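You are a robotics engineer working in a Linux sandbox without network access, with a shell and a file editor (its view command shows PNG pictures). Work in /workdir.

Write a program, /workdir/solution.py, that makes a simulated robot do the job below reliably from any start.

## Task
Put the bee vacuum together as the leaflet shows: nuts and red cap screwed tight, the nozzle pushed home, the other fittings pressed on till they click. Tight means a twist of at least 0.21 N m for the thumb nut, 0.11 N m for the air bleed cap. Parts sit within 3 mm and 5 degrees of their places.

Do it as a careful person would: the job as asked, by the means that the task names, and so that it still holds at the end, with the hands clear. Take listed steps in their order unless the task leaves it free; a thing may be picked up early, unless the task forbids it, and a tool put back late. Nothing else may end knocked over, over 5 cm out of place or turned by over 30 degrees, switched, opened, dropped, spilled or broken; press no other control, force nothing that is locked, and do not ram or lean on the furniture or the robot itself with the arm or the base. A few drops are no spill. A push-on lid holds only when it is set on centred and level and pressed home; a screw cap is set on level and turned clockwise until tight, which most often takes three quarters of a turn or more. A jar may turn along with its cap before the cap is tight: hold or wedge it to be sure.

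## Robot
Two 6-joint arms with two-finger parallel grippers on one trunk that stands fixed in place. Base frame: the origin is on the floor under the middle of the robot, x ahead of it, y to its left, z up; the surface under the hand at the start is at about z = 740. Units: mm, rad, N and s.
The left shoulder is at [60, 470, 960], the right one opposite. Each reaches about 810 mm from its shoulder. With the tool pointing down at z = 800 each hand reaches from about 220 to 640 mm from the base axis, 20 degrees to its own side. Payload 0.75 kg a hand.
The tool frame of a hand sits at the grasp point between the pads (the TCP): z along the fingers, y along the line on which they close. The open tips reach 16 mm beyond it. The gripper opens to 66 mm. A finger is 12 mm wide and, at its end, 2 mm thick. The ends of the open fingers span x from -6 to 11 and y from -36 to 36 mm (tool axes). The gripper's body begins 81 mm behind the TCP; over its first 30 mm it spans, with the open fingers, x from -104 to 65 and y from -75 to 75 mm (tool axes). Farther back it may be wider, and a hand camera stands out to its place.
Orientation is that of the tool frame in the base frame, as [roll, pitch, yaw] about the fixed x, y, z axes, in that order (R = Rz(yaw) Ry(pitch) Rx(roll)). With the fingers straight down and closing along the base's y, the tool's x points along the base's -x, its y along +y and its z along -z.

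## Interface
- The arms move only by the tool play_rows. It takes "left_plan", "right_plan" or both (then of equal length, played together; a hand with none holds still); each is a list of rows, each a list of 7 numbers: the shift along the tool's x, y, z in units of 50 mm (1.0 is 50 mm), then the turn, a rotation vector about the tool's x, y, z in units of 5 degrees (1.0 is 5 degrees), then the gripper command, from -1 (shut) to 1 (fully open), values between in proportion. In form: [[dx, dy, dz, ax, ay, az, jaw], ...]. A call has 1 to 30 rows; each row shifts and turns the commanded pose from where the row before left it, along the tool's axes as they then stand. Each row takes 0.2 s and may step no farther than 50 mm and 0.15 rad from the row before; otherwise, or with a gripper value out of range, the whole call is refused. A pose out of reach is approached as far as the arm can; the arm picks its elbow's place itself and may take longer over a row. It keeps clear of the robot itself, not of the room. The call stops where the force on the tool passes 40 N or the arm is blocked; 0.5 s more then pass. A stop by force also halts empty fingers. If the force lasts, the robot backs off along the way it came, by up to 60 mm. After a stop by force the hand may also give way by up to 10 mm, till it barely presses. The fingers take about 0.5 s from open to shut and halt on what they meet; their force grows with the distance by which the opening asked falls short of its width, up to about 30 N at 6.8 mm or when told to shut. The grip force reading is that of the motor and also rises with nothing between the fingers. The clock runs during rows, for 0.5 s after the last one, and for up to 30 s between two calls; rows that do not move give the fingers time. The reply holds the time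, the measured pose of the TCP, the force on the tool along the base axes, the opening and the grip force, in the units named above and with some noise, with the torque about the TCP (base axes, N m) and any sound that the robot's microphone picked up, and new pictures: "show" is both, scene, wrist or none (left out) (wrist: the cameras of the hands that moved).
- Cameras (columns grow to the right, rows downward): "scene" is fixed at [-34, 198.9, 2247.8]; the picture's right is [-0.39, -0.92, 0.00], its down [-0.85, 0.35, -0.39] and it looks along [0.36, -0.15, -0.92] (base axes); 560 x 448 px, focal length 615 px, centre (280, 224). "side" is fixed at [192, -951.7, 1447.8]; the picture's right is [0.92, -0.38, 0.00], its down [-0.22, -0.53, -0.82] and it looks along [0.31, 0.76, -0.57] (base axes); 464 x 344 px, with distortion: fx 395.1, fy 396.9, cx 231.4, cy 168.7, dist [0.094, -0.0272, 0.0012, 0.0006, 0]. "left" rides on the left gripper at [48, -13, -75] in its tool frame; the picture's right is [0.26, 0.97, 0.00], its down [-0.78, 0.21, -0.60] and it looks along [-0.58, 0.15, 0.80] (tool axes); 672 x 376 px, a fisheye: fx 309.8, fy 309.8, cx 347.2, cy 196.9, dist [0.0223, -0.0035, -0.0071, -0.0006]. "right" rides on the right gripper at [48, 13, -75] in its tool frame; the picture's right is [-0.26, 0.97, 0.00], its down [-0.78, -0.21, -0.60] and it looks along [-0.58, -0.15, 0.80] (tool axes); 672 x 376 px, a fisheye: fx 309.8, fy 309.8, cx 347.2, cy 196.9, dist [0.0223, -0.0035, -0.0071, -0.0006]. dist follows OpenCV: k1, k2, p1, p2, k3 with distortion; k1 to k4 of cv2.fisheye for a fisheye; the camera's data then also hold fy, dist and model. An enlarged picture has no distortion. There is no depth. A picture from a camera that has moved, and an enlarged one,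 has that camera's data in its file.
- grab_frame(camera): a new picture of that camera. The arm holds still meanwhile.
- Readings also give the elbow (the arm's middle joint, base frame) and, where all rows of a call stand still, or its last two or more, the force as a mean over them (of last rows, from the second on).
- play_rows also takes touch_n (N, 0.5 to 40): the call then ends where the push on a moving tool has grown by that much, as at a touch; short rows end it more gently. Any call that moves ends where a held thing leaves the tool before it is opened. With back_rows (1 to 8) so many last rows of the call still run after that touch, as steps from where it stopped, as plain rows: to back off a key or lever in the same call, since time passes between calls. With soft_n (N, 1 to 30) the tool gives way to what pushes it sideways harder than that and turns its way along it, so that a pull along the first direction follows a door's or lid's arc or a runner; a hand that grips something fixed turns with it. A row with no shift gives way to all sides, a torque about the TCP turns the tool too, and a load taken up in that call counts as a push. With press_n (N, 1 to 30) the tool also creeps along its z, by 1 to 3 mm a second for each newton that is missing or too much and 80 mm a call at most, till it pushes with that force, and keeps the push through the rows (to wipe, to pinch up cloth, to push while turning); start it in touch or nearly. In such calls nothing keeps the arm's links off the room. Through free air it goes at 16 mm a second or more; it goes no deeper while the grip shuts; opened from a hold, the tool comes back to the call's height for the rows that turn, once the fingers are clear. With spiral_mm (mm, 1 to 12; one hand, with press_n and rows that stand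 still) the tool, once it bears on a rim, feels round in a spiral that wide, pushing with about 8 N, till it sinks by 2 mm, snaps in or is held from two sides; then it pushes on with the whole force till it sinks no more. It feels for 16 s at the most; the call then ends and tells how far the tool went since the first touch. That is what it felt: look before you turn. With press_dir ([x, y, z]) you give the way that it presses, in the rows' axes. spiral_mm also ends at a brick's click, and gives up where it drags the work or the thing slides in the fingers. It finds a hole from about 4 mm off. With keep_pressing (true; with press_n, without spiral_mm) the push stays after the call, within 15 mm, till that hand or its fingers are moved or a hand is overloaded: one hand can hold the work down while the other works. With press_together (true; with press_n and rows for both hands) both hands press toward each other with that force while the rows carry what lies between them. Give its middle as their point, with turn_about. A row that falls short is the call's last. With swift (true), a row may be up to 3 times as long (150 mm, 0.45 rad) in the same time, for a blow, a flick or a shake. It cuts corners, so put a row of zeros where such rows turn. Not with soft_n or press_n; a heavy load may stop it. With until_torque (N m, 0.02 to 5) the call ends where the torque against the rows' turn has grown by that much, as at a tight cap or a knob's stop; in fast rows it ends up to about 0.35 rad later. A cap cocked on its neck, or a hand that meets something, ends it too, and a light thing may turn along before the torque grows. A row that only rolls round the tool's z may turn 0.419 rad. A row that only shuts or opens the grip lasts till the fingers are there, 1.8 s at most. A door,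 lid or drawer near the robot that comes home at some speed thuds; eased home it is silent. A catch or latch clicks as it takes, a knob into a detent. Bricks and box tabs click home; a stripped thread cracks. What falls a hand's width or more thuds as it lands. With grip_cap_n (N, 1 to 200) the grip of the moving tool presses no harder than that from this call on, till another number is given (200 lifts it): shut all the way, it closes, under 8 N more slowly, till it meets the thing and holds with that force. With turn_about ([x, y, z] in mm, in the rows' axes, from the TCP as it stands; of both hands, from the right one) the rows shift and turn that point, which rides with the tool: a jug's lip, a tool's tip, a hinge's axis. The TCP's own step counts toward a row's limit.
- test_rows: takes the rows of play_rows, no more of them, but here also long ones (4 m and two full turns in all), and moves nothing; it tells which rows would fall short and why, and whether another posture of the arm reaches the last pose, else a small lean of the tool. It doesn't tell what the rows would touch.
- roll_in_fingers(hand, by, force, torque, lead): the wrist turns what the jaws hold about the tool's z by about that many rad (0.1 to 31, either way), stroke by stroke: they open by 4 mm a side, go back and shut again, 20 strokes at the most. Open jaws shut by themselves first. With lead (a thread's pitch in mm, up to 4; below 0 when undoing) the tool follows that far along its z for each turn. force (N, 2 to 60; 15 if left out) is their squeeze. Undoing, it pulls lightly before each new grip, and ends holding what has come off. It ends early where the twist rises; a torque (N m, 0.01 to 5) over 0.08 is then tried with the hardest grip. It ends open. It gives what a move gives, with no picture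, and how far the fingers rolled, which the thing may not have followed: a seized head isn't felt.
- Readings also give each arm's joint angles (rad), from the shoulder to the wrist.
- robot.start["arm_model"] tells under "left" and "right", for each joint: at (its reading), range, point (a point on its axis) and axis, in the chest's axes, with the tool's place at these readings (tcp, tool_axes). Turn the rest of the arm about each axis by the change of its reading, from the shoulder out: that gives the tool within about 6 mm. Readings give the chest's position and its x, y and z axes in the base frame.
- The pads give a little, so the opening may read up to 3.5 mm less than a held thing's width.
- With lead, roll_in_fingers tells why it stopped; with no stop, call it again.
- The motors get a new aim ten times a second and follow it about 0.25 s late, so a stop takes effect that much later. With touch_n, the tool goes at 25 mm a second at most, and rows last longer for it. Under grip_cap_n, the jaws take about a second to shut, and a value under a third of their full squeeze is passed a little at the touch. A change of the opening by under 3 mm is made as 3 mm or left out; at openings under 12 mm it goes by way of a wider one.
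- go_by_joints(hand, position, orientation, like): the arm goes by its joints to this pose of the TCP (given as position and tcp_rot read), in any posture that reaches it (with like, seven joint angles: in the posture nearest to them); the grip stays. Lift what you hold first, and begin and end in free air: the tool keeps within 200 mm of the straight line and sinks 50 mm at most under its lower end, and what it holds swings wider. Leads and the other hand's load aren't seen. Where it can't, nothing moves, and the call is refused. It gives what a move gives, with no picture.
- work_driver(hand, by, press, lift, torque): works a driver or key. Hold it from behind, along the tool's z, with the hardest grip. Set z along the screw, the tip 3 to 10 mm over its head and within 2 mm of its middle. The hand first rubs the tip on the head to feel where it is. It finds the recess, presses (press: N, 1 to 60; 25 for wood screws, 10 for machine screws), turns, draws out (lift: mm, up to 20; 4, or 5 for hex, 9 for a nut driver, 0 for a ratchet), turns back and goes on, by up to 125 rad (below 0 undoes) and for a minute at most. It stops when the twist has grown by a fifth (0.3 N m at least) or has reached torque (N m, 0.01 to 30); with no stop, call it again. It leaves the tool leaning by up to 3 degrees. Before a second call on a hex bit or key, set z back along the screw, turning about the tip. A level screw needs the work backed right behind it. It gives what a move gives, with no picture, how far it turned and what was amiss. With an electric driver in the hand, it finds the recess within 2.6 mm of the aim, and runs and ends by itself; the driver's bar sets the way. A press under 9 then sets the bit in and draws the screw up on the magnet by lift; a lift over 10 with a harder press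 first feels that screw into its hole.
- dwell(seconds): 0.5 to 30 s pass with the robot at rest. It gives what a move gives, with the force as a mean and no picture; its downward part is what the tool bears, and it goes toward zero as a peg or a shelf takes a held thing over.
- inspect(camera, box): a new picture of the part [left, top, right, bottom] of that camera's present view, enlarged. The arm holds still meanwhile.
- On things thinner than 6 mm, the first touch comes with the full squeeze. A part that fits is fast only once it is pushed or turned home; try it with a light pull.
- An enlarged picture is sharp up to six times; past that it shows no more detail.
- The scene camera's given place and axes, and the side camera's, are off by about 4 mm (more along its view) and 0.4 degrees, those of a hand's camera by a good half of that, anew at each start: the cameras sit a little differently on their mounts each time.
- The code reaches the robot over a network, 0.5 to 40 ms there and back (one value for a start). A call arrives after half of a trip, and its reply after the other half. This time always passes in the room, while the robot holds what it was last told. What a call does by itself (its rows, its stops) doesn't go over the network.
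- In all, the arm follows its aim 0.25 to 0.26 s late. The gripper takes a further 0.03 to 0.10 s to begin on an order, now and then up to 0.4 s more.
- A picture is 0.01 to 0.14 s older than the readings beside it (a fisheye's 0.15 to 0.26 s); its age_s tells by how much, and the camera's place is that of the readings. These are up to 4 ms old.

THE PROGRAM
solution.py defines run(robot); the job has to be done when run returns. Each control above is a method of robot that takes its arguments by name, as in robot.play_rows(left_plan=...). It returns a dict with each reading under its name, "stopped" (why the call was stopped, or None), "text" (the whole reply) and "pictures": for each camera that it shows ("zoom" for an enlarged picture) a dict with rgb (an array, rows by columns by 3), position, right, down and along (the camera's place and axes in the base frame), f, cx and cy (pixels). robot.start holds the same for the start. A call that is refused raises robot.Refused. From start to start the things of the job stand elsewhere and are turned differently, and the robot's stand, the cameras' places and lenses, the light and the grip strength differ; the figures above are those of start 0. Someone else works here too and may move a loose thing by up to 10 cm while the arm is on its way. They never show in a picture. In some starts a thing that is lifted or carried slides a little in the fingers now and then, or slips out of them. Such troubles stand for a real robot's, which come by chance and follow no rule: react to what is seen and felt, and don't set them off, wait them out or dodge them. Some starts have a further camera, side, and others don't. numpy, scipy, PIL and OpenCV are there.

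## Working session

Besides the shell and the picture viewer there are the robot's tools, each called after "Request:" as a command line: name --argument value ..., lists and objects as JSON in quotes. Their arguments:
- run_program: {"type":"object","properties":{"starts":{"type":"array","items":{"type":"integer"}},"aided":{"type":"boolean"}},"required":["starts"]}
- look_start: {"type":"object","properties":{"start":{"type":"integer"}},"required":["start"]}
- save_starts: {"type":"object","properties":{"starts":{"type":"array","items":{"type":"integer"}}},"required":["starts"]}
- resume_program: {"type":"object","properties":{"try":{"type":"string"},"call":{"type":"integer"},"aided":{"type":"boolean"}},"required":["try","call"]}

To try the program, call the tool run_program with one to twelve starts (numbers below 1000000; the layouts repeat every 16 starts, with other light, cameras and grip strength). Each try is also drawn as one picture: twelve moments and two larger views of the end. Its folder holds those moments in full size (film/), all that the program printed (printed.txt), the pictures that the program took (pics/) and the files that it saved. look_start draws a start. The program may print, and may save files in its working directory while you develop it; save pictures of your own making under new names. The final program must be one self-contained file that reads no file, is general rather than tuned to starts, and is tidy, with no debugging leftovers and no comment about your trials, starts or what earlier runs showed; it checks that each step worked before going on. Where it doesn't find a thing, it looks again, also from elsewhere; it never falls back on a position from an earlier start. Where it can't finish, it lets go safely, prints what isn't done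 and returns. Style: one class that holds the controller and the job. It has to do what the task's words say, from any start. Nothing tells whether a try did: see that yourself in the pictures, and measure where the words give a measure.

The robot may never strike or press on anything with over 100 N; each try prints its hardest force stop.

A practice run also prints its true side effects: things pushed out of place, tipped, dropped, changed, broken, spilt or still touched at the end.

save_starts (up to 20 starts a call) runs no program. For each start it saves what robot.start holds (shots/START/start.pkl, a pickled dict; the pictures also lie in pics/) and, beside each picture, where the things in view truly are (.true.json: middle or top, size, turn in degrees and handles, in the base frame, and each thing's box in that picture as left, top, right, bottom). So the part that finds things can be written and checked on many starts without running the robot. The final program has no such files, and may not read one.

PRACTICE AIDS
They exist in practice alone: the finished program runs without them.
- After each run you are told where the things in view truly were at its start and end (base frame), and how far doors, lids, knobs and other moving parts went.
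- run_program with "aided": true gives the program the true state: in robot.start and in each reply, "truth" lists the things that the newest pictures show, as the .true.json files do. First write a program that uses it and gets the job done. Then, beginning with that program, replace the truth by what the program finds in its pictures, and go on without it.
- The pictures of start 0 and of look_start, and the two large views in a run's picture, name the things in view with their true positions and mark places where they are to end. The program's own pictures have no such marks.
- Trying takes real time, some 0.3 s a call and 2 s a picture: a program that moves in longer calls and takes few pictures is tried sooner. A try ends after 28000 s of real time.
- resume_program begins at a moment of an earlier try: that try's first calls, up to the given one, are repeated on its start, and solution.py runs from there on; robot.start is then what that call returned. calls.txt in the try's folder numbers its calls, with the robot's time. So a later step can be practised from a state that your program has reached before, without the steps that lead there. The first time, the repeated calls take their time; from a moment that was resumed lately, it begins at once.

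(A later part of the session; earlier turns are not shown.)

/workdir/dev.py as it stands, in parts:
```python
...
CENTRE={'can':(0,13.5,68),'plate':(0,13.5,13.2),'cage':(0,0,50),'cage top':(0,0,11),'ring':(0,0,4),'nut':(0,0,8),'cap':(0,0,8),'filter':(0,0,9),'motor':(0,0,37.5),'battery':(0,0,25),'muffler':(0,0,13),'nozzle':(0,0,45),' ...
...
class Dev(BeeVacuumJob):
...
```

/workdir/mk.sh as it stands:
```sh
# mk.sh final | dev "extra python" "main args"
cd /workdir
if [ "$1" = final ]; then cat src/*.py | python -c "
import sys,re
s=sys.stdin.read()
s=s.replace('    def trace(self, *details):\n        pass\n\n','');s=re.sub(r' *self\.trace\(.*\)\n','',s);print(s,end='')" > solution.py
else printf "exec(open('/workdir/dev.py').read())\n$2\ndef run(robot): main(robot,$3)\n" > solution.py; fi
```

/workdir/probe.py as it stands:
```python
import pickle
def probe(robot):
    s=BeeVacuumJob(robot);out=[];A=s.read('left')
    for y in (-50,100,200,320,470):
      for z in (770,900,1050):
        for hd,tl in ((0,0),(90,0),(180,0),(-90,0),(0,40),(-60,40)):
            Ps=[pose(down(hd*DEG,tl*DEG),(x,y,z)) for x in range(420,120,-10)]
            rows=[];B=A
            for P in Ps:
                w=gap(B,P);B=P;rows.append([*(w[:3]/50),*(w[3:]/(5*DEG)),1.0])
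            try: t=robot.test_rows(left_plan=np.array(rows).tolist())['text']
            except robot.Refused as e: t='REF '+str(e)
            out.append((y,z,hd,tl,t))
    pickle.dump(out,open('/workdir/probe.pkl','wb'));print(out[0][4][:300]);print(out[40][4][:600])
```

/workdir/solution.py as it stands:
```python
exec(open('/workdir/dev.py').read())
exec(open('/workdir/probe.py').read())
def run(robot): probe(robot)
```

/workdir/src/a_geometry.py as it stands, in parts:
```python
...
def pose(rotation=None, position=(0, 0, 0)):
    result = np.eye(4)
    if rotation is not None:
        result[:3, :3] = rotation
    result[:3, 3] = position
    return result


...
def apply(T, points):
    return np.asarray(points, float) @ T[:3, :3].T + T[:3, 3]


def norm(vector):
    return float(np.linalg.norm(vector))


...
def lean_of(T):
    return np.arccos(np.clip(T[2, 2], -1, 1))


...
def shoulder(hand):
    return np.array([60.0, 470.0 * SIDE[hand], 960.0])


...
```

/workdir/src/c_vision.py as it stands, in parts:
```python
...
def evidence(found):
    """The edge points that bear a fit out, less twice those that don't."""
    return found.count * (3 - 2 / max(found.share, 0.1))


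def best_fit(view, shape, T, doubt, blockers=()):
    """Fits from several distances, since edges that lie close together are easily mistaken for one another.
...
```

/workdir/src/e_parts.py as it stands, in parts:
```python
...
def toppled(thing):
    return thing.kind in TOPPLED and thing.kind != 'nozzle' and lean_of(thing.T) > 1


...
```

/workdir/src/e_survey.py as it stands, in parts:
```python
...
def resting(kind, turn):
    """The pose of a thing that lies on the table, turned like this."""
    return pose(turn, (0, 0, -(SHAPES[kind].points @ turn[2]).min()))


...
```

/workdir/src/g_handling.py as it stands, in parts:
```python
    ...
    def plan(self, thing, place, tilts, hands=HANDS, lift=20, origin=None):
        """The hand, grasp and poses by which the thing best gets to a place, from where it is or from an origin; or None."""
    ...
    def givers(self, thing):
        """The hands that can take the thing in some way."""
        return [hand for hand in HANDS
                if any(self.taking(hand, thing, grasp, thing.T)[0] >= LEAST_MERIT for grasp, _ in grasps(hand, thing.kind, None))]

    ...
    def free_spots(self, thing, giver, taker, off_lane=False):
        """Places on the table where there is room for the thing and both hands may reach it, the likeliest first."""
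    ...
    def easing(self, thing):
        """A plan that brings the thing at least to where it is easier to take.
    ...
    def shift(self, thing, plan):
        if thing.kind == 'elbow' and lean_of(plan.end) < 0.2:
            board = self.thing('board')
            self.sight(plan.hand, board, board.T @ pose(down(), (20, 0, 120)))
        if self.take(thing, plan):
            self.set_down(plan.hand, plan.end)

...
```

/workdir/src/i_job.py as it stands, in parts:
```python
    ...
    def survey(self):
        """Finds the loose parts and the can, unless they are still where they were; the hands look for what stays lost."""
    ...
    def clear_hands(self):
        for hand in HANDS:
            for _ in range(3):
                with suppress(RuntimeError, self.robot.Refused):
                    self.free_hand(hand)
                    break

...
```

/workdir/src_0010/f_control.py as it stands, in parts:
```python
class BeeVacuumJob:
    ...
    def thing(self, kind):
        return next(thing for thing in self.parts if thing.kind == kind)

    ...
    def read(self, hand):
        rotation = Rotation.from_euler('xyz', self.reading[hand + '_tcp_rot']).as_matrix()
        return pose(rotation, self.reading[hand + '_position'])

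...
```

```bash
cd /workdir && cat > exp3.py <<'E'
START=int(os.getcwd().split('start')[-1]) if 'start' in os.getcwd() else -1
EXP={3:('nut','cap','filter','nozzle','muffler'),6:('muffler','battery','motor','cap')}
def lay(s,th,turn):
    for hand in s.givers(th):
        for x,y in s.free_spots(th,hand,hand)[:8]:
            out=np.arctan2(*((x,y)-shoulder(hand)[:2])[::-1])
            for t in (90,-90,45,-45,0):
                p=s.plan(th,at(x,y,TABLE,out+t*DEG)@resting(th.kind,turn),None,[hand],38)
                if p: s.shift(th,p);return
    print('!! cannot lay')
def ident(s,th):
    th.lost=True;s.clear_hands();s.survey();c=apply(th.T,CENTRE[th.kind]);s.robot.grab_frame(camera='scene');t=min(s.robot.truth[th.kind],key=lambda t:norm(c-t['centre']))
    print('  IDENT',th.kind,'mine',c.round(),'lean %.0f'%(lean_of(th.T)/DEG),'true',t['centre'],t['tilt'],flush=True)
def topple(s,kind):
    th=s.thing(kind);print('#### topple',kind,s.robot.n)
    lay(s,th,ON_SIDE);ident(s,th);th=min((t for t in s.things if t.kind==kind),key=lambda t:t.T[2,2])
    if kind not in('filter','nozzle'): lay(s,th,UPSIDE_DOWN);ident(s,th)
    for _ in range(4):
        p=s.easing(th)
        if p is None: print('!! no easing');break
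        s.shift(th,p)
        if not toppled(th): break
    ident(s,th)
_fits_at=fits_at
def fits_at(view,kind,poses,x,y,blockers,count=3):
    r=_fits_at(view,kind,poses,x,y,blockers,count)
    if count>3:
        b={}
        for f in r:
            k=round(lean_of(f.T)/DEG/30)*30
            if k not in b or evidence(f)>evidence(b[k]): b[k]=f
        print('   lies',kind,'ov%d'%len(FITS),{k:'%.2f n%d e%.0f'%(f.share,f.count,evidence(f)) for k,f in b.items()});f=max(r,key=evidence)
        pickle.dump((view.rgb,view.f,view.centre,view.camera,kind,x,y,blockers,f.T),open('lies%03d.pkl'%len(FITS),'wb'));best_fit(view,SHAPES[kind],f.T,(1,1,.3,.003,.003,.01),blockers)
    return r
if START in EXP:
    WATCH=33*60
    _steps=Dev.steps
    def steps(s):
        def safe(kind):
            try: topple(s,kind)
            except (RuntimeError,s.robot.Refused) as e: print('!! topple',traceback.format_exc()[-400:]);s.clear_hands()
        return _steps(s)[:5]+[(k,partial(safe,k)) for k in EXP[START]]
    Dev.steps=steps
E
bash mk.sh dev "STRICT=0;VERBOSE=0;exec(open('/workdir/exp3.py').read())" "" && cat solution.py && python -c "exec(open('solution.py').read())" && cat > sm.sh <<'E'
# sm.sh NNN : one-line-per-event summary of a batch
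for d in /workdir/runs/$1_start*; do echo "== ${d##*start}: $(grep -E '^(The bee|Giving)' $d/printed.txt | cut -c1-90) $(tail -1 $d/printed.txt | cut -c1-60)"; awk '/^# /{st=$2} /^!!|\?\?|heard: (pop|thud)|crack|blocked|out of reach/{print "  s"st" "substr($0,1,190)}' $d/printed.txt | sed 's/put_on>fetch>//; s/take>take>/take>/; s/the commanded pose.*//' | head -${2:-14}; done
E
```

```text
exec(open('/workdir/dev.py').read())
STRICT=0;VERBOSE=0;exec(open('/workdir/exp3.py').read())
def run(robot): main(robot,)
```

Request:
run_program --starts '[0,1,2,7,8,9,10,13,14,15,3,6]' --aided true

```text
start 0: the program ran to its end; ended at 1407 s after 885 calls; force stops 0; side effects: bv fan is still touched; picture: runs/076_start0/film.png
truly, at the start (base frame, mm): vacuum can middle [457.0, -60.0, 808.0], turned -169.0 degrees; mesh catch cage middle [682.0, 128.0, 790.0], turned 149.0 degrees; seal ring middle [367.0, 169.0, 744.0], turned -90.0 degrees; vacuum top plate middle [383.0, -322.0, 753.0], turned -87.0 degrees; fan filter middle [457.0, 313.0, 749.0], turned 53.0 degrees; suction nozzle middle [450.0, -484.0, 765.0], turned -90.0 degrees; catch cage top middle [644.0, 307.0, 751.0], turned 71.0 degrees; thumb nut middle [388.0, 314.0, 748.0], turned 174.0 degrees; thumb nut middle [397.0, 400.0, 748.0], turned 158.0 degrees; thumb nut middle [439.0, 467.0, 748.0], turned 8.0 degrees; air bleed cap middle [302.0, 358.0, 748.0], turned 124.0 degrees; fan motor middle [556.0, -244.0, 777.0], turned -42.0 degrees; exhaust muffler middle [572.0, -363.0, 753.0], turned -143.0 degrees; battery pack middle [627.0, 3.0, 765.0], turned 91.0 degrees; inlet elbow middle [656.0, -545.0, 761.0], turned -68.0 degrees
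truly, at the end (base frame, mm): vacuum can middle [375.0, 145.0, 808.0], turned -59.0 degrees; mesh catch cage middle [364.0, 137.0, 796.0], turned -94.0 degrees; seal ring middle [364.0, 139.0, 859.0], turned -51.0 degrees; vacuum top plate middle [376.0, 146.0, 876.0], turned -59.0 degrees; fan filter middle [363.0, 189.0, 878.0], turned 24.0 degrees; suction nozzle middle [450.0, -484.0, 765.0], turned -90.0 degrees; catch cage top middle [364.0, 137.0, 851.0], turned 144.0 degrees; thumb nut middle [288.0, 200.0, 877.0], turned -91.0 degrees; thumb nut middle [448.0, 188.0, 877.0], turned -141.0 degrees; thumb nut middle [383.0, 42.0, 877.0], turned 104.0 degrees; air bleed cap middle [316.0, 109.0, 877.0], turned -95.0 degrees; fan motor middle [364.0, 190.0, 929.0], turned 37.0 degrees; exhaust muffler middle [572.0, -363.0, 753.0], turned -143.0 degrees; battery pack middle [627.0, 3.0, 765.0], turned 91.0 degrees; inlet elbow middle [656.0, -545.0, 761.0], turned -68.0 degrees
call 579 clock 955 cpu 63 ov125
  [601 play_rows] stopped in row 15 (left hand): the torque grew by the amount asked; the commanded pose is now the measured one
  [625 play_rows] stopped in row 3 (left hand): the torque grew by the amount asked; the commanded pose is now the measured one
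   measured nut (array([ 92.43, -34.46, 129.04]), 'lean 0.4')
   TRUE on can nut [-92.3 -32.9 131. ] tilt 0 yaw -153
   TRUE on can nut [  0.8  98.4 129. ] tilt 0 yaw -82
   TRUE on can nut [ 91.6 -33.5 129. ] tilt 0 yaw 163
# 12 tightening nut 3: call 647 clock 1050 cpu 65 ov135
  [664 play_rows] stopped in row 21 (left hand): the torque grew by the amount asked; the commanded pose is now the measured one
   measured nut (array([-91.85, -34.78, 128.1 ]), 'lean 0.4')
   TRUE on can nut [-91.8 -33.2 129. ] tilt 0 yaw -31
   TRUE on can nut [ -0.7  98.4 129. ] tilt 0 yaw -82
   TRUE on can nut [ 91.8 -32.8 129. ] tilt 0 yaw 164
# 13 checking nut 1: call 686 clock 1110 cpu 67 ov143
   measured nut (array([  0.25,  97.03, 128.53]), 'lean 0.6')
# 14 checking nut 2: call 701 clock 1131 cpu 69 ov149
   measured nut (array([ 92.36, -34.29, 128.58]), 'lean 0.4')
# 15 checking nut 3: call 723 clock 1158 cpu 71 ov155
   measured nut (array([-91.71, -34.7 , 128.32]), 'lean 0.4')
# 16 cap: call 741 clock 1181 cpu 73 ov161
 take cap left at [303. 359. 740.] lean 0 tilt 0 merit 5.3 call 741
   width 27.6 grasp off [ 0.  -0.   0.7  0.1 -0.  -0.5]
   TRUE on can cap [ -0.2 -54.8 131. ] tilt 0 yaw 6
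# 17 tightening the cap: call 776 clock 1235 cpu 75 ov172
  [795 play_rows] stopped in row 8 (left hand): the torque grew by the amount asked; the commanded pose is now the measured one
   measured cap (array([  0.21, -56.98, 128.53]), 'lean 0.3')
   TRUE on can cap [  0.5 -55.6 129. ] tilt 0 yaw -36
# 18 filter: call 811 clock 1288 cpu 76 ov180
 take filter left at [457. 313. 740.] lean 0 tilt 0 merit 4.6 call 811
   width 37.5 grasp off [-1.4  0.   0.4  0.1 -0.2 -0.3]
   inserted, short -0.7 clicks 1
   measured filter (array([-44.06,  24.33, 128.69]), 'lean 0.1')
   TRUE on can filter [-43.9  25.9 129. ] tilt 0 yaw 83
# 19 motor: call 842 clock 1328 cpu 79 ov190
 shift motor right to [269.  -9.]
 take motor right at [ 551. -244.  740.] lean 0 tilt 0 merit 6.1 call 842
   width 53.1 grasp off [-0.8 -0.   0.1  0.2  0.1  0.1]
 take motor left at [270.  -8. 740.] lean 0 tilt 0 merit 6.1 call 864
   width 52.4 grasp off [-0.5  0.2 -1.   0.3  0.2  0.2]
!! WATCHDOG
end: call 885 clock 1407.2 cpu 85

start 1: the program ran to its end; ended at 1418 s after 904 calls; force stops 0; side effects: bv bleed is still touched; picture: runs/076_start1/film.png
truly, at the start (base frame, mm): vacuum can middle [468.0, -159.0, 808.0], turned -88.0 degrees; mesh catch cage middle [671.0, -68.0, 790.0], turned 48.0 degrees; seal ring middle [368.0, 62.0, 744.0], turned -93.0 degrees; vacuum top plate middle [383.0, -423.0, 753.0], turned 77.0 degrees; fan filter middle [300.0, 205.0, 749.0], turned 29.0 degrees; suction nozzle middle [450.0, -584.0, 765.0], turned -90.0 degrees; catch cage top middle [583.0, 240.0, 751.0], turned 173.0 degrees; thumb nut middle [427.0, 193.0, 748.0], turned 115.0 degrees; thumb nut middle [385.0, 272.0, 748.0], turned 22.0 degrees; thumb nut middle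 [357.0, 336.0, 748.0], turned 75.0 degrees; air bleed cap middle [666.0, 136.0, 748.0], turned -65.0 degrees; fan motor middle [575.0, -411.0, 777.0], turned 168.0 degrees; exhaust muffler middle [657.0, -499.0, 753.0], turned -7.0 degrees; battery pack middle [605.0, -671.0, 765.0], turned 29.0 degrees; inlet elbow middle [588.0, -316.0, 761.0], turned 117.0 degrees
truly, at the end (base frame, mm): vacuum can middle [376.0, 141.0, 808.0], turned -60.0 degrees; mesh catch cage middle [363.0, 135.0, 796.0], turned -98.0 degrees; seal ring middle [364.0, 134.0, 859.0], turned -118.0 degrees; vacuum top plate middle [377.0, 142.0, 876.0], turned -60.0 degrees; fan filter middle [442.0, 397.0, 749.0], turned 60.0 degrees; suction nozzle middle [450.0, -584.0, 765.0], turned -90.0 degrees; catch cage top middle [364.0, 135.0, 851.0], turned -130.0 degrees; thumb nut middle [290.0, 197.0, 877.0], turned -105.0 degrees; thumb nut middle [382.0, 38.0, 877.0], turned 92.0 degrees; thumb nut middle [450.0, 184.0, 877.0], turned -127.0 degrees; air bleed cap middle [316.0, 106.0, 878.0], turned 56.0 degrees; fan motor middle [575.0, -411.0, 777.0], turned 168.0 degrees; exhaust muffler middle [657.0, -499.0, 753.0], turned -7.0 degrees; battery pack middle [605.0, -671.0, 765.0], turned 29.0 degrees; inlet elbow middle [588.0, -316.0, 761.0], turned 117.0 degrees
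 call 512 clock 862 cpu 73 ov114
 take nut left at [541. 285. 740.] lean 0 tilt 0 merit 5.5 call 512
   width 26.5 grasp off [ 0.9  0.1  0.7  0.3  0.1 -0.5]
   TRUE on can nut [-92.  -31.8 131. ] tilt 0 yaw 180
   TRUE on can nut [ 91.3 -33.6 131. ] tilt 0 yaw 96
   TRUE on can nut [  0.7  98.6 131. ] tilt 0 yaw 149
# 10 tightening nut 1: call 594 clock 988 cpu 76 ov131
  [634 play_rows] stopped in row 3 (left hand): the torque grew by the amount asked; the commanded pose is now the measured one
   measured nut (array([ 92.25, -34.16, 128.54]), 'lean 0.7')
   TRUE on can nut [-91.8 -33.2 131. ] tilt 0 yaw 180
   TRUE on can nut [ 92.1 -34.1 129. ] tilt 0 yaw 151
   TRUE on can nut [  0.7  98.6 131. ] tilt 0 yaw 149
# 11 tightening nut 2: call 656 clock 1072 cpu 78 ov140
  [677 play_rows] stopped in row 13 (left hand): the torque grew by the amount asked; the commanded pose is now the measured one
  [703 play_rows] stopped in row 2 (left hand): the torque grew by the amount asked; the commanded pose is now the measured one
   measured nut (array([  0.65,  97.58, 128.44]), 'lean 0.2')
   TRUE on can nut [-92.1 -32.8 131. ] tilt 0 yaw -180
   TRUE on can nut [ 92.4 -33.4 129. ] tilt 0 yaw 151
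   TRUE on can nut [  0.6  98.9 129. ] tilt 0 yaw -73
# 12 tightening nut 3: call 726 clock 1166 cpu 81 ov150
  [743 play_rows] stopped in row 20 (left hand): the torque grew by the amount asked; the commanded pose is now the measured one
   measured nut (array([-91.88, -33.7 , 128.27]), 'lean 0.3')
   TRUE on can nut [-92.1 -32.8 129. ] tilt 0 yaw -46
   TRUE on can nut [ 92.4 -33.4 129. ] tilt 0 yaw 151
   TRUE on can nut [  1.5  98.4 129. ] tilt 0 yaw -73
# 13 checking nut 1: call 765 clock 1222 cpu 84 ov158
   measured nut (array([ 92.21, -34.3 , 128.81]), 'lean 0.3')
# 14 checking nut 2: call 783 clock 1243 cpu 85 ov164
   measured nut (array([  0.63,  97.57, 128.57]), 'lean 0.2')
# 15 checking nut 3: call 802 clock 1265 cpu 87 ov170
   measured nut (array([-91.69, -33.77, 128.57]), 'lean 0.4')
# 16 cap: call 821 clock 1289 cpu 89 ov176
 shift cap left to [541. 301.]
 take cap left at [663. 136. 740.] lean 0 tilt 34 merit 4.2 call 821
   width 27.5 grasp off [-0.   0.  -1.3  0.3 -0.1  0.3]
 take cap left at [540. 302. 740.] lean 0 tilt 0 merit 5.5 call 849
   width 27.5 grasp off [ 0.5 -0.  -0.2  0.2  0.  -0.3]
   TRUE on can cap [  0.1 -56.1 131. ] tilt 0 yaw 69
# 17 tightening the cap: call 890 clock 1389 cpu 93 ov191
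!! WATCHDOG
end: call 904 clock 1418.1 cpu 93

start 2: the program ran to its end; ended at 1278 s after 894 calls; force stops 0; side effects: none; picture: runs/076_start2/film.png
truly, at the start (base frame, mm): vacuum can middle [484.0, 67.0, 808.0], turned -91.0 degrees; mesh catch cage middle [711.0, 279.0, 790.0], turned -89.0 degrees; seal ring middle [378.0, 313.0, 744.0], turned -82.0 degrees; vacuum top plate middle [403.0, -174.0, 753.0], turned -86.0 degrees; fan filter middle [436.0, 494.0, 749.0], turned 36.0 degrees; suction nozzle middle [450.0, -334.0, 765.0], turned -90.0 degrees; catch cage top middle [567.0, 405.0, 751.0], turned -101.0 degrees; thumb nut middle [563.0, 496.0, 748.0], turned 87.0 degrees; thumb nut middle [672.0, 461.0, 748.0], turned -142.0 degrees; thumb nut middle [545.0, 247.0, 748.0], turned -80.0 degrees; air bleed cap middle [379.0, 626.0, 748.0], turned 18.0 degrees; fan motor middle [658.0, 6.0, 777.0], turned -77.0 degrees; exhaust muffler middle [426.0, -436.0, 753.0], turned -81.0 degrees; battery pack middle [556.0, -247.0, 765.0], turned -176.0 degrees; inlet elbow middle [316.0, -424.0, 761.0], turned -89.0 degrees
truly, at the end (base frame, mm): vacuum can middle [378.0, 134.0, 808.0], turned -59.0 degrees; mesh catch cage middle [366.0, 128.0, 796.0], turned -61.0 degrees; seal ring middle [367.0, 127.0, 859.0], turned -66.0 degrees; vacuum top plate middle [378.0, 134.0, 876.0], turned -59.0 degrees; fan filter middle [363.0, 178.0, 878.0], turned -7.0 degrees; suction nozzle middle [450.0, -334.0, 765.0], turned -90.0 degrees; catch cage top middle [366.0, 128.0, 851.0], turned -113.0 degrees; thumb nut middle [450.0, 178.0, 877.0], turned 134.0 degrees; thumb nut middle [385.0, 31.0, 877.0], turned -55.0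 degrees; thumb nut middle [290.0, 189.0, 877.0], turned 6.0 degrees; air bleed cap middle [318.0, 98.0, 877.0], turned 92.0 degrees; fan motor middle [658.0, 6.0, 777.0], turned -77.0 degrees; exhaust muffler middle [426.0, -436.0, 753.0], turned -81.0 degrees; battery pack middle [556.0, -247.0, 765.0], turned -176.0 degrees; inlet elbow middle [316.0, -424.0, 761.0], turned -89.0 degrees; honeycomb pack middle [400.0, -860.0, 753.0], turned -86.0 degrees
5, 128.48]), 'lean 0.1')
# 14 checking nut 2: call 657 clock 1009 cpu 63 ov149
   measured nut (array([-91.79, -33.87, 129.56]), 'lean 0.2')
# 15 checking nut 3: call 676 clock 1034 cpu 65 ov155
   measured nut (array([ 92.91, -34.52, 131.53]), 'lean 0.1')
!! call 696 ov161 screw_tight the nut is tight before it is down
Trying again, since the nut is tight before it is down.
# 15 checking nut 3: call 711 clock 1077 cpu 68 ov161
   measured nut (array([ 92.58, -33.92, 130.03]), 'lean 0.2')
# 16 cap: call 732 clock 1106 cpu 70 ov167
 take cap left at [377. 628. 740.] lean 0 tilt 0 merit 5.5 call 732
   width 28.0 grasp off [-0.1 -0.1  1.7 -0.  -0.1  0.3]
   TRUE on can cap [  0.3 -55.8 131. ] tilt 0 yaw -167
# 17 tightening the cap: call 768 clock 1161 cpu 72 ov178
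  [788 play_rows] stopped in row 8 (left hand): the torque grew by the amount asked; the commanded pose is now the measured one
   measured cap (array([  0.01, -56.87, 128.52]), 'lean 0.1')
   TRUE on can cap [ -0.  -56.5 129. ] tilt 0 yaw 151
# 18 filter: call 802 clock 1212 cpu 74 ov186
 take filter left at [432. 495. 740.] lean 0 tilt 0 merit 4.6 call 802
   width 37.4 grasp off [ 0.8 -0.1 -0.5 -0.1 -0.5  0.4]
   inserted, short -0.2 clicks 1
   measured filter (array([-45.15,  23.34, 129.  ]), 'lean 0.3')
   TRUE on can filter [-45.4  23.3 129. ] tilt 0 yaw 52
# 19 motor: call 840 clock 1258 cpu 76 ov196
!! call 840 ov196 put_on>fetch no hand can bring the motor to its place
Trying again, since no hand can bring the motor to its place.
# 19 motor: call 854 clock 1272 cpu 78 ov196
!! call 854 ov196 put_on>fetch no hand can bring the motor to its place
Trying again, since no hand can bring the motor to its place.
# 19 motor: call 864 clock 1272 cpu 79 ov196
!! call 864 ov196 put_on>fetch no hand can bring the motor to its place
Trying again, since no hand can bring the motor to its place.
# 19 motor: call 874 clock 1272 cpu 81 ov196
!! call 874 ov196 put_on>fetch no hand can bring the motor to its place
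Trying again, since no hand can bring the motor to its place.
# 19 motor: call 884 clock 1272 cpu 82 ov196
!! call 884 ov196 put_on>fetch no hand can bring the motor to its place
Trying again, since no hand can bring the motor to its place.
# 19 motor: call 894 clock 1272 cpu 83 ov196
!! call 894 ov196 put_on>fetch no hand can bring the motor to its place
Giving up, since no hand can bring the motor to its place. Not done: motor, battery, muffler, elbow, nozzle.
end: call 894 clock 1271.8 cpu 83

start 7: the program ran to its end; ended at 1196 s after 210 calls; force stops 0; side effects: none; picture: runs/076_start7/film.png
truly, at the start (base frame, mm): vacuum can middle [387.0, -129.0, 808.0], turned -86.0 degrees; mesh catch cage middle [519.0, 63.0, 790.0], turned -98.0 degrees; seal ring middle [329.0, 141.0, 744.0], turned -86.0 degrees; vacuum top plate middle [334.0, -382.0, 753.0], turned -91.0 degrees; fan filter middle [303.0, 422.0, 749.0], turned 35.0 degrees; suction nozzle middle [400.0, -534.0, 765.0], turned -90.0 degrees; catch cage top middle [647.0, 229.0, 751.0], turned -21.0 degrees; thumb nut middle [345.0, 316.0, 748.0], turned -141.0 degrees; thumb nut middle [398.0, 261.0, 748.0], turned 79.0 degrees; thumb nut middle [500.0, 362.0, 748.0], turned -95.0 degrees; air bleed cap middle [370.0, 381.0, 748.0], turned -101.0 degrees; fan motor middle [568.0, -143.0, 777.0], turned -136.0 degrees; exhaust muffler middle [574.0, -251.0, 753.0], turned 120.0 degrees; battery pack middle [649.0, -221.0, 765.0], turned 15.0 degrees; inlet elbow middle [618.0, -601.0, 761.0], turned -23.0 degrees
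truly, at the end (base frame, mm): vacuum can middle [387.0, -129.0, 808.0], turned -86.0 degrees; mesh catch cage middle [519.0, 63.0, 790.0], turned -98.0 degrees; seal ring middle [329.0, 141.0, 744.0], turned -86.0 degrees; vacuum top plate middle [334.0, -382.0, 753.0], turned -91.0 degrees; fan filter middle [303.0, 422.0, 749.0], turned 35.0 degrees; suction nozzle middle [400.0, -534.0, 765.0], turned -90.0 degrees; catch cage top middle [647.0, 229.0, 751.0], turned -21.0 degrees; thumb nut middle [345.0, 316.0, 748.0], turned -141.0 degrees; thumb nut middle [398.0, 261.0, 748.0], turned 79.0 degrees; thumb nut middle [500.0, 362.0, 748.0], turned -95.0 degrees; air bleed cap middle [370.0, 381.0, 748.0], turned -101.0 degrees; fan motor middle [568.0, -143.0, 777.0], turned -136.0 degrees; exhaust muffler middle [574.0, -251.0, 753.0], turned 120.0 degrees; battery pack middle [649.0, -221.0, 765.0], turned 15.0 degrees; inlet elbow middle [618.0, -601.0, 761.0], turned -23.0 degrees
# 0 finding the parts: call 2 clock 2 cpu 0 ov0
!! call 40 ov0 survey the plate cannot be found
Trying again, since the plate cannot be found.
Trying again, since the plate cannot be found.
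Trying again, since the plate cannot be found.
Trying again, since the plate cannot be found.
Trying again, since the plate cannot be found.
Giving up, since the plate cannot be found. Not done: finding the parts, calibrating the arms, cage, cage top, ring, placing the can, plate, nut 1, nut 2, nut 3, tightening nut 1, tightening nut 2, tightening nut 3, checking nut 1, checking nut 2, checking nut 3, cap, tightening the cap, filter, motor, battery, muffler, elbow, nozzle.
end: call 210 clock 1195.6 cpu 798

start 8: the program ran to its end; ended at 369 s after 231 calls; force stops 0; side effects: none; picture: runs/076_start8/film.png
truly, at the start (base frame, mm): vacuum can middle [465.0, -160.0, 808.0], turned -87.0 degrees; mesh catch cage middle [689.0, -37.0, 790.0], turned -8.0 degrees; seal ring middle [387.0, 74.0, 744.0], turned -92.0 degrees; vacuum top plate middle [412.0, -395.0, 753.0], turned 3.0 degrees; fan filter middle [384.0, 215.0, 749.0], turned 120.0 degrees; suction nozzle middle [450.0, -584.0, 765.0], turned -90.0 degrees; catch cage top middle [571.0, 206.0, 751.0], turned -107.0 degrees; thumb nut middle [476.0, 266.0, 748.0], turned 93.0 degrees; thumb nut middle [373.0, 340.0, 748.0], turned 153.0 degrees; thumb nut middle [598.0, 380.0, 748.0], turned 34.0 degrees; air bleed cap middle [540.0, 96.0, 748.0], turned -154.0 degrees; fan motor middle [311.0, -198.0, 777.0], turned 152.0 degrees; exhaust muffler middle [631.0, -364.0, 753.0], turned -10.0 degrees; battery pack middle [357.0, -550.0, 765.0], turned -168.0 degrees; inlet elbow middle [476.0, -694.0, 761.0], turned 102.0 degrees
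truly, at the end (base frame, mm): vacuum can middle [465.0, -160.0, 808.0], turned -87.0 degrees; mesh catch cage middle [452.0, -162.0, 796.0], turned 92.0 degrees; seal ring middle [387.0, 74.0, 744.0], turned -92.0 degrees; vacuum top plate middle [412.0, -395.0, 753.0], turned 3.0 degrees; fan filter middle [384.0, 215.0, 749.0], turned 120.0 degrees; suction nozzle middle [450.0, -584.0, 765.0], turned -90.0 degrees; catch cage top middle [452.0, -162.0, 851.0], turned -91.0 degrees; thumb nut middle [476.0, 266.0, 748.0], turned 93.0 degrees; thumb nut middle [373.0, 340.0, 748.0], turned 153.0 degrees; thumb nut middle [598.0, 380.0, 748.0], turned 34.0 degrees; air bleed cap middle [540.0, 96.0, 748.0], turned -154.0 degrees; fan motor middle [311.0, -198.0, 777.0], turned 152.0 degrees; exhaust muffler middle [631.0, -364.0, 753.0], turned -10.0 degrees; battery pack middle [357.0, -550.0, 765.0], turned -168.0 degrees; inlet elbow middle [476.0, -694.0, 761.0], turned 102.0 degrees
 tilt 0 mine-true [ 3.02 -1.14 -0.  ] 
   truth nut [598.0, 380.0, 748.0] yaw 34.0 tilt 0 mine-true [ 3.45 -0.29 -0.  ] 
# 2 cage: call 53 clock 134 cpu 22 ov13
 shift cage right to [ 593. -475.]
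 take cage right at [694. -39. 740.] lean 0 tilt 56 merit 2.2 call 53
   width 2.2 grasp off [-3.5 -1.7  3.7 -1.4  0.6  1.8]
 take cage right at [ 595. -475.  740.] lean 0 tilt 0 merit 5.6 call 77
   width 2.5 grasp off [-0.2 -0.3  0.1  0.   0.1  0.1]
   inserted, short -1.0 clicks 0
   measured cage (array([0.53, 0.91, 4.43]), 'lean 0.4')
   TRUE on can cage [0.3 0.5 6. ] tilt 0 yaw 179
# 3 cage top: call 116 clock 229 cpu 29 ov30
 shift cage top left to [323. -70.]
 take cage top left at [574. 205. 740.] lean 0 tilt 12 merit 5.7 call 116
   width 28.3 grasp off [-0.1 -0.2  0.3 -0.5 -0.2 -0. ]
 take cage top right at [325. -72. 740.] lean 0 tilt 12 merit 5.3 call 138
   width 28.3 grasp off [0.1 0.1 0.3 0.1 0.3 0.1]
  [166 play_rows] heard: snap
   inserted, short -0.4 clicks 1
   measured cage top (array([ 1.43, -0.49, 99.4 ]), 'lean 0.1')
   TRUE on can cage top [  1.3   0.4 100. ] tilt 0 yaw -4
# 4 ring: call 172 clock 327 cpu 36 ov44
 take ring right at [393.  73. 740.] lean 0 tilt 0 merit 4.8 call 174
   ?? REPLAN [393.69  69.95 736.24]
!! call 176 ov46 put_on>fetch>bring_can the ring is in the way of the can
Trying again, since the ring is in the way of the can.
# 4 ring: call 191 clock 361 cpu 39 ov46
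!! call 191 ov46 put_on>fetch>bring_can the ring is in the way of the can
Trying again, since the ring is in the way of the can.
# 4 ring: call 201 clock 361 cpu 41 ov46
!! call 201 ov46 put_on>fetch>bring_can the ring is in the way of the can
Trying again, since the ring is in the way of the can.
# 4 ring: call 211 clock 361 cpu 42 ov46
!! call 211 ov46 put_on>fetch>bring_can the ring is in the way of the can
Trying again, since the ring is in the way of the can.
# 4 ring: call 221 clock 361 cpu 44 ov46
!! call 221 ov46 put_on>fetch>bring_can the ring is in the way of the can
Trying again, since the ring is in the way of the can.
# 4 ring: call 231 clock 361 cpu 46 ov46
!! call 231 ov46 put_on>fetch>bring_can the ring is in the way of the can
Giving up, since the ring is in the way of the can. Not done: ring, placing the can, plate, nut 1, nut 2, nut 3, tightening nut 1, tightening nut 2, tightening nut 3, checking nut 1, checking nut 2, checking nut 3, cap, tightening the cap, filter, motor, battery, muffler, elbow, nozzle.
end: call 231 clock 360.9 cpu 46

start 9: the program ran to its end; ended at 880 s after 586 calls; force stops 0; side effects: none; picture: runs/076_start9/film.png
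truly, at the start (base frame, mm): vacuum can middle [452.0, 141.0, 808.0], turned -88.0 degrees; mesh catch cage middle [402.0, 536.0, 790.0], turned -98.0 degrees; seal ring middle [399.0, 355.0, 744.0], turned -86.0 degrees; vacuum top plate middle [413.0, -103.0, 753.0], turned 101.0 degrees; fan filter middle [278.0, 495.0, 749.0], turned 77.0 degrees; suction nozzle middle [400.0, -284.0, 765.0], turned -90.0 degrees; catch cage top middle [675.0, 400.0, 751.0], turned -175.0 degrees; thumb nut middle [249.0, 319.0, 748.0], turned -134.0 degrees; thumb nut middle [558.0, 599.0, 748.0], turned -166.0 degrees; thumb nut middle [544.0, 315.0, 748.0], turned -15.0 degrees; air bleed cap middle [427.0, 674.0, 748.0], turned -132.0 degrees; fan motor middle [669.0, 284.0, 777.0], turned 85.0 degrees; exhaust muffler middle [288.0, -322.0, 753.0], turned 4.0 degrees; battery pack middle [595.0, 137.0, 765.0], turned 150.0 degrees; inlet elbow middle [548.0, -291.0, 757.0], turned 28.0 degrees
truly, at the end (base frame, mm): vacuum can middle [383.0, 132.0, 808.0], turned -58.0 degrees; mesh catch cage middle [372.0, 125.0, 796.0], turned -127.0 degrees; seal ring middle [372.0, 126.0, 859.0], turned -162.0 degrees; vacuum top plate middle [383.0, 132.0, 876.0], turned -58.0 degrees; fan filter middle [278.0, 495.0, 749.0], turned 77.0 degrees; suction nozzle middle [400.0, -284.0, 765.0], turned -90.0 degrees; catch cage top middle [372.0, 125.0, 851.0], turned 162.0 degrees; thumb nut middle [454.0, 178.0, 879.0], turned -119.0 degrees; thumb nut middle [558.0, 599.0, 748.0], turned -166.0 degrees; thumb nut middle [294.0, 185.0, 879.0], turned -23.0 degrees; air bleed cap middle [427.0, 674.0, 748.0], turned -132.0 degrees; fan motor middle [669.0, 284.0, 777.0],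 turned 85.0 degrees; exhaust muffler middle [288.0, -322.0, 753.0], turned 4.0 degrees; battery pack middle [595.0, 137.0, 765.0], turned 150.0 degrees; inlet elbow middle [548.0, -291.0, 757.0], turned 28.0 degrees; honeycomb pack middle [350.0, -810.0, 753.0], turned -86.0 degrees
rted, short 1.0 clicks 1
   measured ring (array([ -0.28,   0.37, 114.07]), 'lean 0.4')
   TRUE on can ring [ -0.8   1.5 115. ] tilt 0 yaw -105
# 5 placing the can: call 317 clock 508 cpu 56 ov70
   haul left left [ 0.75 -1.6  -1.27  0.01  0.1  -1.03] clock 527.7
   TRUE can [372.9 118.3 740. ] yaw -55
# 6 plate: call 334 clock 532 cpu 58 ov73
 take plate left at [425. -97. 740.] lean 0 tilt 24 merit 3.6 call 337
   width 29.0 grasp off [-2.2 -0.3 -2.  -1.1  0.3  0.1]
   inserted, short -3.1 clicks 1
   measured plate (array([  0.85,   0.44, 122.48]), 'lean 0.2')
   TRUE on can plate [  0.6   0.8 122.8] tilt 0 yaw 0
# 7 nut 1: call 379 clock 603 cpu 63 ov84
 take nut left at [247. 324. 740.] lean 0 tilt 0 merit 5.2 call 379
   width 25.8 grasp off [-0.5 -0.2  0.2 -0.1  0.   0.5]
   TRUE on can nut [  0.8  98.4 131. ] tilt 0 yaw -62
# 8 nut 2: call 461 clock 730 cpu 66 ov101
 take nut left at [542. 319. 740.] lean 0 tilt 0 merit 5.5 call 461
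   width 26.7 grasp off [ 0.4 -0.2  0.9 -0.3 -0.2  0.4]
   TRUE on can nut [ -1.4  98.1 131. ] tilt 0 yaw -61
   TRUE on can nut [-92.1 -33.9 131. ] tilt 0 yaw 35
# 9 nut 3: call 529 clock 847 cpu 70 ov118
 take nut left at [556. 602. 740.] lean 0 tilt 0 merit 5.5 call 529
   ?? REPLAN [555.66 604.39 734.54]
!! call 532 ov119 start_nut>fetch no hand can bring the nut to its place
Trying again, since no hand can bring the nut to its place.
# 9 nut 3: call 546 clock 872 cpu 72 ov119
!! call 546 ov119 start_nut>fetch no hand can bring the nut to its place
Trying again, since no hand can bring the nut to its place.
# 9 nut 3: call 556 clock 872 cpu 74 ov119
!! call 556 ov119 start_nut>fetch no hand can bring the nut to its place
Trying again, since no hand can bring the nut to its place.
# 9 nut 3: call 566 clock 872 cpu 75 ov119
!! call 566 ov119 start_nut>fetch no hand can bring the nut to its place
Trying again, since no hand can bring the nut to its place.
# 9 nut 3: call 576 clock 872 cpu 76 ov119
!! call 576 ov119 start_nut>fetch no hand can bring the nut to its place
Trying again, since no hand can bring the nut to its place.
# 9 nut 3: call 586 clock 872 cpu 78 ov119
!! call 586 ov119 start_nut>fetch no hand can bring the nut to its place
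Giving up, since no hand can bring the nut to its place. Not done: nut 3, tightening nut 1, tightening nut 2, tightening nut 3, checking nut 1, checking nut 2, checking nut 3, cap, tightening the cap, filter, motor, battery, muffler, elbow, nozzle.
end: call 586 clock 872.3 cpu 78

start 10: the program ran to its end; ended at 1485 s after 995 calls; force stops 0; side effects: none; picture: runs/076_start10/film.png
truly, at the start (base frame, mm): vacuum can middle [433.0, -60.0, 808.0], turned -90.0 degrees; mesh catch cage middle [637.0, 90.0, 790.0], turned -167.0 degrees; seal ring middle [399.0, 171.0, 744.0], turned -95.0 degrees; vacuum top plate middle [379.0, -298.0, 753.0], turned -96.0 degrees; fan filter middle [634.0, 236.0, 749.0], turned -31.0 degrees; suction nozzle middle [400.0, -484.0, 765.0], turned -90.0 degrees; catch cage top middle [540.0, 340.0, 751.0], turned -176.0 degrees; thumb nut middle [371.0, 313.0, 748.0], turned -179.0 degrees; thumb nut middle [272.0, -18.0, 748.0], turned -101.0 degrees; thumb nut middle [316.0, 412.0, 748.0], turned 120.0 degrees; air bleed cap middle [253.0, 250.0, 748.0], turned 50.0 degrees; fan motor middle [591.0, -277.0, 777.0], turned -1.0 degrees; exhaust muffler middle [568.0, -589.0, 753.0], turned 161.0 degrees; battery pack middle [580.0, -75.0, 765.0], turned 47.0 degrees; inlet elbow middle [528.0, -479.0, 769.0], turned -95.0 degrees
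truly, at the end (base frame, mm): vacuum can middle [379.0, 138.0, 808.0], turned -61.0 degrees; mesh catch cage middle [366.0, 133.0, 796.0], turned -147.0 degrees; seal ring middle [367.0, 131.0, 859.0], turned -120.0 degrees; vacuum top plate middle [379.0, 139.0, 876.0], turned -61.0 degrees; fan filter middle [367.0, 183.0, 878.0], turned -62.0 degrees; suction nozzle middle [400.0, -484.0, 765.0], turned -90.0 degrees; catch cage top middle [366.0, 133.0, 851.0], turned 164.0 degrees; thumb nut middle [294.0, 196.0, 877.0], turned -57.0 degrees; thumb nut middle [383.0, 35.0, 877.0], turned 29.0 degrees; thumb nut middle [454.0, 179.0, 877.0], turned -110.0 degrees; air bleed cap middle [317.0, 104.0, 877.0], turned 82.0 degrees; fan motor middle [367.0, 182.0, 907.0], turned 120.0 degrees; exhaust muffler middle [241.0, -36.0, 753.0], turned 176.0 degrees; battery pack middle [409.0, 99.0, 894.0], turned 119.0 degrees; inlet elbow middle [528.0, -479.0, 769.0], turned -95.0 degrees
 arm would meet the robot's body; short by 6.0 mm and 0.017 rad)
  [713 play_rows] left hand out of reach, approached as far as the arm can: row 1 (row 1: the arm would meet the robot's body; short by 8.0 mm and 0.017 rad)
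  [715 play_rows] left hand out of reach, approached as far as the arm can: row 1 (row 1: the arm would meet the robot's body; short by 9.0 mm and 0.017 rad)
   width 27.7 grasp off [-0.4 -0.1  1.6 -0.2  0.   0.6]
   TRUE on can cap [ -0.2 -56.8 131. ] tilt 0 yaw -176
# 17 tightening the cap: call 750 clock 1113 cpu 73 ov163
  [770 play_rows] stopped in row 8 (left hand): the torque grew by the amount asked; the commanded pose is now the measured one
   measured cap (array([  0.12, -56.88, 128.53]), 'lean 0.1')
   TRUE on can cap [ -0.3 -57.2 129. ] tilt 0 yaw 143
# 18 filter: call 787 clock 1168 cpu 75 ov171
 take filter left at [627. 240. 740.] lean 0 tilt 12 merit 4.2 call 787
   width 37.2 grasp off [-1.4 -0.   1.1 -0.1 -0.6  0.2]
   inserted, short -0.6 clicks 1
   measured filter (array([-45.02,  23.58, 128.64]), 'lean 0.2')
   TRUE on can filter [-45.2  24.8 129. ] tilt 0 yaw -1
# 19 motor: call 829 clock 1217 cpu 78 ov181
 shift motor right to [313. -43.]
 take motor right at [ 585. -276.  740.] lean 0 tilt 0 merit 6.0 call 829
   width 52.6 grasp off [ 1.1 -0.1  2.7 -0.   0.4 -0.1]
 take motor left at [313. -43. 740.] lean 0 tilt 0 merit 6.1 call 851
   width 52.4 grasp off [-0.4  0.2 -0.   0.5  0.1  0.1]
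  [890 play_rows] heard: snap
   inserted, short 0.4 clicks 2
   measured motor (array([-44.39,  23.67, 130.92]), 'lean 0.3')
   TRUE on can motor [-44.3  24.3 129.5] tilt 0 yaw -179
# 20 battery: call 896 clock 1317 cpu 85 ov195
 shift battery right to [314. -43.]
 take battery right at [574. -74. 740.] lean 0 tilt 24 merit 4.7 call 896
   width 45.4 grasp off [-1.2 -0.2  0.5 -0.6  1.6 -0.6]
 take battery left at [313. -43. 740.] lean 0 tilt 0 merit 6.0 call 920
   width 45.4 grasp off [ 0.9  0.2  0.1  0.5  0.8 -0.3]
  [958 play_rows] heard: snap
   inserted, short 0.2 clicks 3
   measured battery (array([ 49.04,  20.01, 130.36]), 'lean 0.4')
   TRUE on can battery [ 48.7  20.8 129. ] tilt 0 yaw 180
# 21 muffler: call 964 clock 1419 cpu 95 ov207
 shift muffler right to [234. -33.]
 take muffler right at [ 563. -591.  740.] lean 0 tilt 0 merit 5.5 call 964
   width 43.4 grasp off [ 0.7  0.1  0.5 -0.  -0.  -0.3]
 take muffler left at [233. -35. 740.] lean 0 tilt 0 merit 5.2 call 992
!! WATCHDOG
end: call 995 clock 1485.1 cpu 99

start 13: the program ran to its end; ended at 1392 s after 907 calls; force stops 0; side effects: none; picture: runs/076_start13/film.png
truly, at the start (base frame, mm): vacuum can middle [409.0, -70.0, 808.0], turned -69.0 degrees; mesh catch cage middle [629.0, 52.0, 790.0], turned -113.0 degrees; seal ring middle [324.0, 178.0, 744.0], turned -81.0 degrees; vacuum top plate middle [347.0, -331.0, 753.0], turned -5.0 degrees; fan filter middle [526.0, 351.0, 749.0], turned -157.0 degrees; suction nozzle middle [400.0, -484.0, 765.0], turned -90.0 degrees; catch cage top middle [613.0, 198.0, 751.0], turned -73.0 degrees; thumb nut middle [243.0, -64.0, 748.0], turned 130.0 degrees; thumb nut middle [454.0, 201.0, 748.0], turned -158.0 degrees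; thumb nut middle [448.0, 405.0, 748.0], turned 73.0 degrees; air bleed cap middle [354.0, 332.0, 748.0], turned 166.0 degrees; fan motor middle [590.0, -111.0, 777.0], turned 145.0 degrees; exhaust muffler middle [558.0, -356.0, 753.0], turned 136.0 degrees; battery pack middle [324.0, -618.0, 765.0], turned 14.0 degrees; inlet elbow middle [551.0, -233.0, 757.0], turned 121.0 degrees
truly, at the end (base frame, mm): vacuum can middle [336.0, 133.0, 808.0], turned -47.0 degrees; mesh catch cage middle [326.0, 126.0, 796.0], turned -142.0 degrees; seal ring middle [327.0, 124.0, 859.0], turned -150.0 degrees; vacuum top plate middle [337.0, 135.0, 876.0], turned -47.0 degrees; fan filter middle [526.0, 351.0, 749.0], turned -157.0 degrees; suction nozzle middle [400.0, -484.0, 765.0], turned -90.0 degrees; catch cage top middle [326.0, 126.0, 851.0], turned -73.0 degrees; thumb nut middle [365.0, 34.0, 877.0], turned 166.0 degrees; thumb nut middle [239.0, 169.0, 877.0], turned -3.0 degrees; thumb nut middle [398.0, 191.0, 877.0], turned -147.0 degrees; air bleed cap middle [286.0, 87.0, 877.0], turned -56.0 degrees; fan motor middle [590.0, -111.0, 777.0], turned 145.0 degrees; exhaust muffler middle [558.0, -356.0, 753.0], turned 136.0 degrees; battery pack middle [324.0, -618.0, 765.0], turned 14.0 degrees; inlet elbow middle [551.0, -233.0, 757.0], turned 121.0 degrees
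the amount asked; the commanded pose is now the measured one
!! call 608 ov124 screw_tight>tighten>stroke>regrip the nut is not seen between the fingers
Trying again, since the nut is not seen between the fingers.
# 10 tightening nut 1: call 623 clock 998 cpu 81 ov124
  [635 play_rows] stopped in row 3 (left hand): the torque grew by the amount asked; the commanded pose is now the measured one
   measured nut (array([ 92.37, -34.61, 128.38]), 'lean 0.9')
   TRUE on can nut [ 92.1 -33.7 129. ] tilt 0 yaw -156
   TRUE on can nut [-91.8 -32.7 131. ] tilt 0 yaw -97
   TRUE on can nut [  0.6  99.1 131. ] tilt 0 yaw 120
# 11 tightening nut 2: call 659 clock 1044 cpu 83 ov131
  [683 play_rows] stopped in row 8 (left hand): the torque grew by the amount asked; the commanded pose is now the measured one
  [708 play_rows] stopped in row 2 (left hand): the torque grew by the amount asked; the commanded pose is now the measured one
  [733 play_rows] stopped in row 2 (left hand): the torque grew by the amount asked; the commanded pose is now the measured one
   measured nut (array([ -0.15,  96.89, 128.42]), 'lean 0.1')
   TRUE on can nut [ 92.1 -33.7 129. ] tilt 0 yaw -148
   TRUE on can nut [-91.8 -32.7 131. ] tilt 0 yaw -97
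   TRUE on can nut [  0.7  97.7 129. ] tilt 0 yaw -102
# 12 tightening nut 3: call 759 clock 1176 cpu 89 ov143
  [779 play_rows] stopped in row 20 (left hand): the torque grew by the amount asked; the commanded pose is now the measured one
   measured nut (array([-91.94, -34.88, 129.12]), 'lean 0.3')
   TRUE on can nut [ 92.2 -32.8 129. ] tilt 0 yaw -147
   TRUE on can nut [-91.8 -32.2 129. ] tilt 0 yaw 44
   TRUE on can nut [  0.5  99.1 129. ] tilt 0 yaw -100
# 13 checking nut 1: call 797 clock 1232 cpu 92 ov151
   measured nut (array([ 92.06, -34.71, 128.92]), 'lean 0.1')
# 14 checking nut 2: call 814 clock 1253 cpu 93 ov157
   measured nut (array([  0.08,  96.94, 128.53]), 'lean 0.2')
# 15 checking nut 3: call 831 clock 1273 cpu 95 ov163
   measured nut (array([-91.97, -34.67, 128.71]), 'lean 0.3')
# 16 cap: call 849 clock 1296 cpu 98 ov169
 take cap left at [359. 328. 740.] lean 0 tilt 0 merit 5.5 call 849
   width 28.1 grasp off [ 0.2 -0.   0.9  0.   0.2  0.1]
   TRUE on can cap [ -0.5 -54.4 131. ] tilt 0 yaw 30
# 17 tightening the cap: call 885 clock 1351 cpu 101 ov180
  [905 play_rows] stopped in row 8 (left hand): the torque grew by the amount asked; the commanded pose is now the measured one
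!! WATCHDOG
end: call 907 clock 1391.5 cpu 102

start 14: the program ran to its end; ended at 1452 s after 926 calls; force stops 0; side effects: bv fan is still touched; picture: runs/076_start14/film.png
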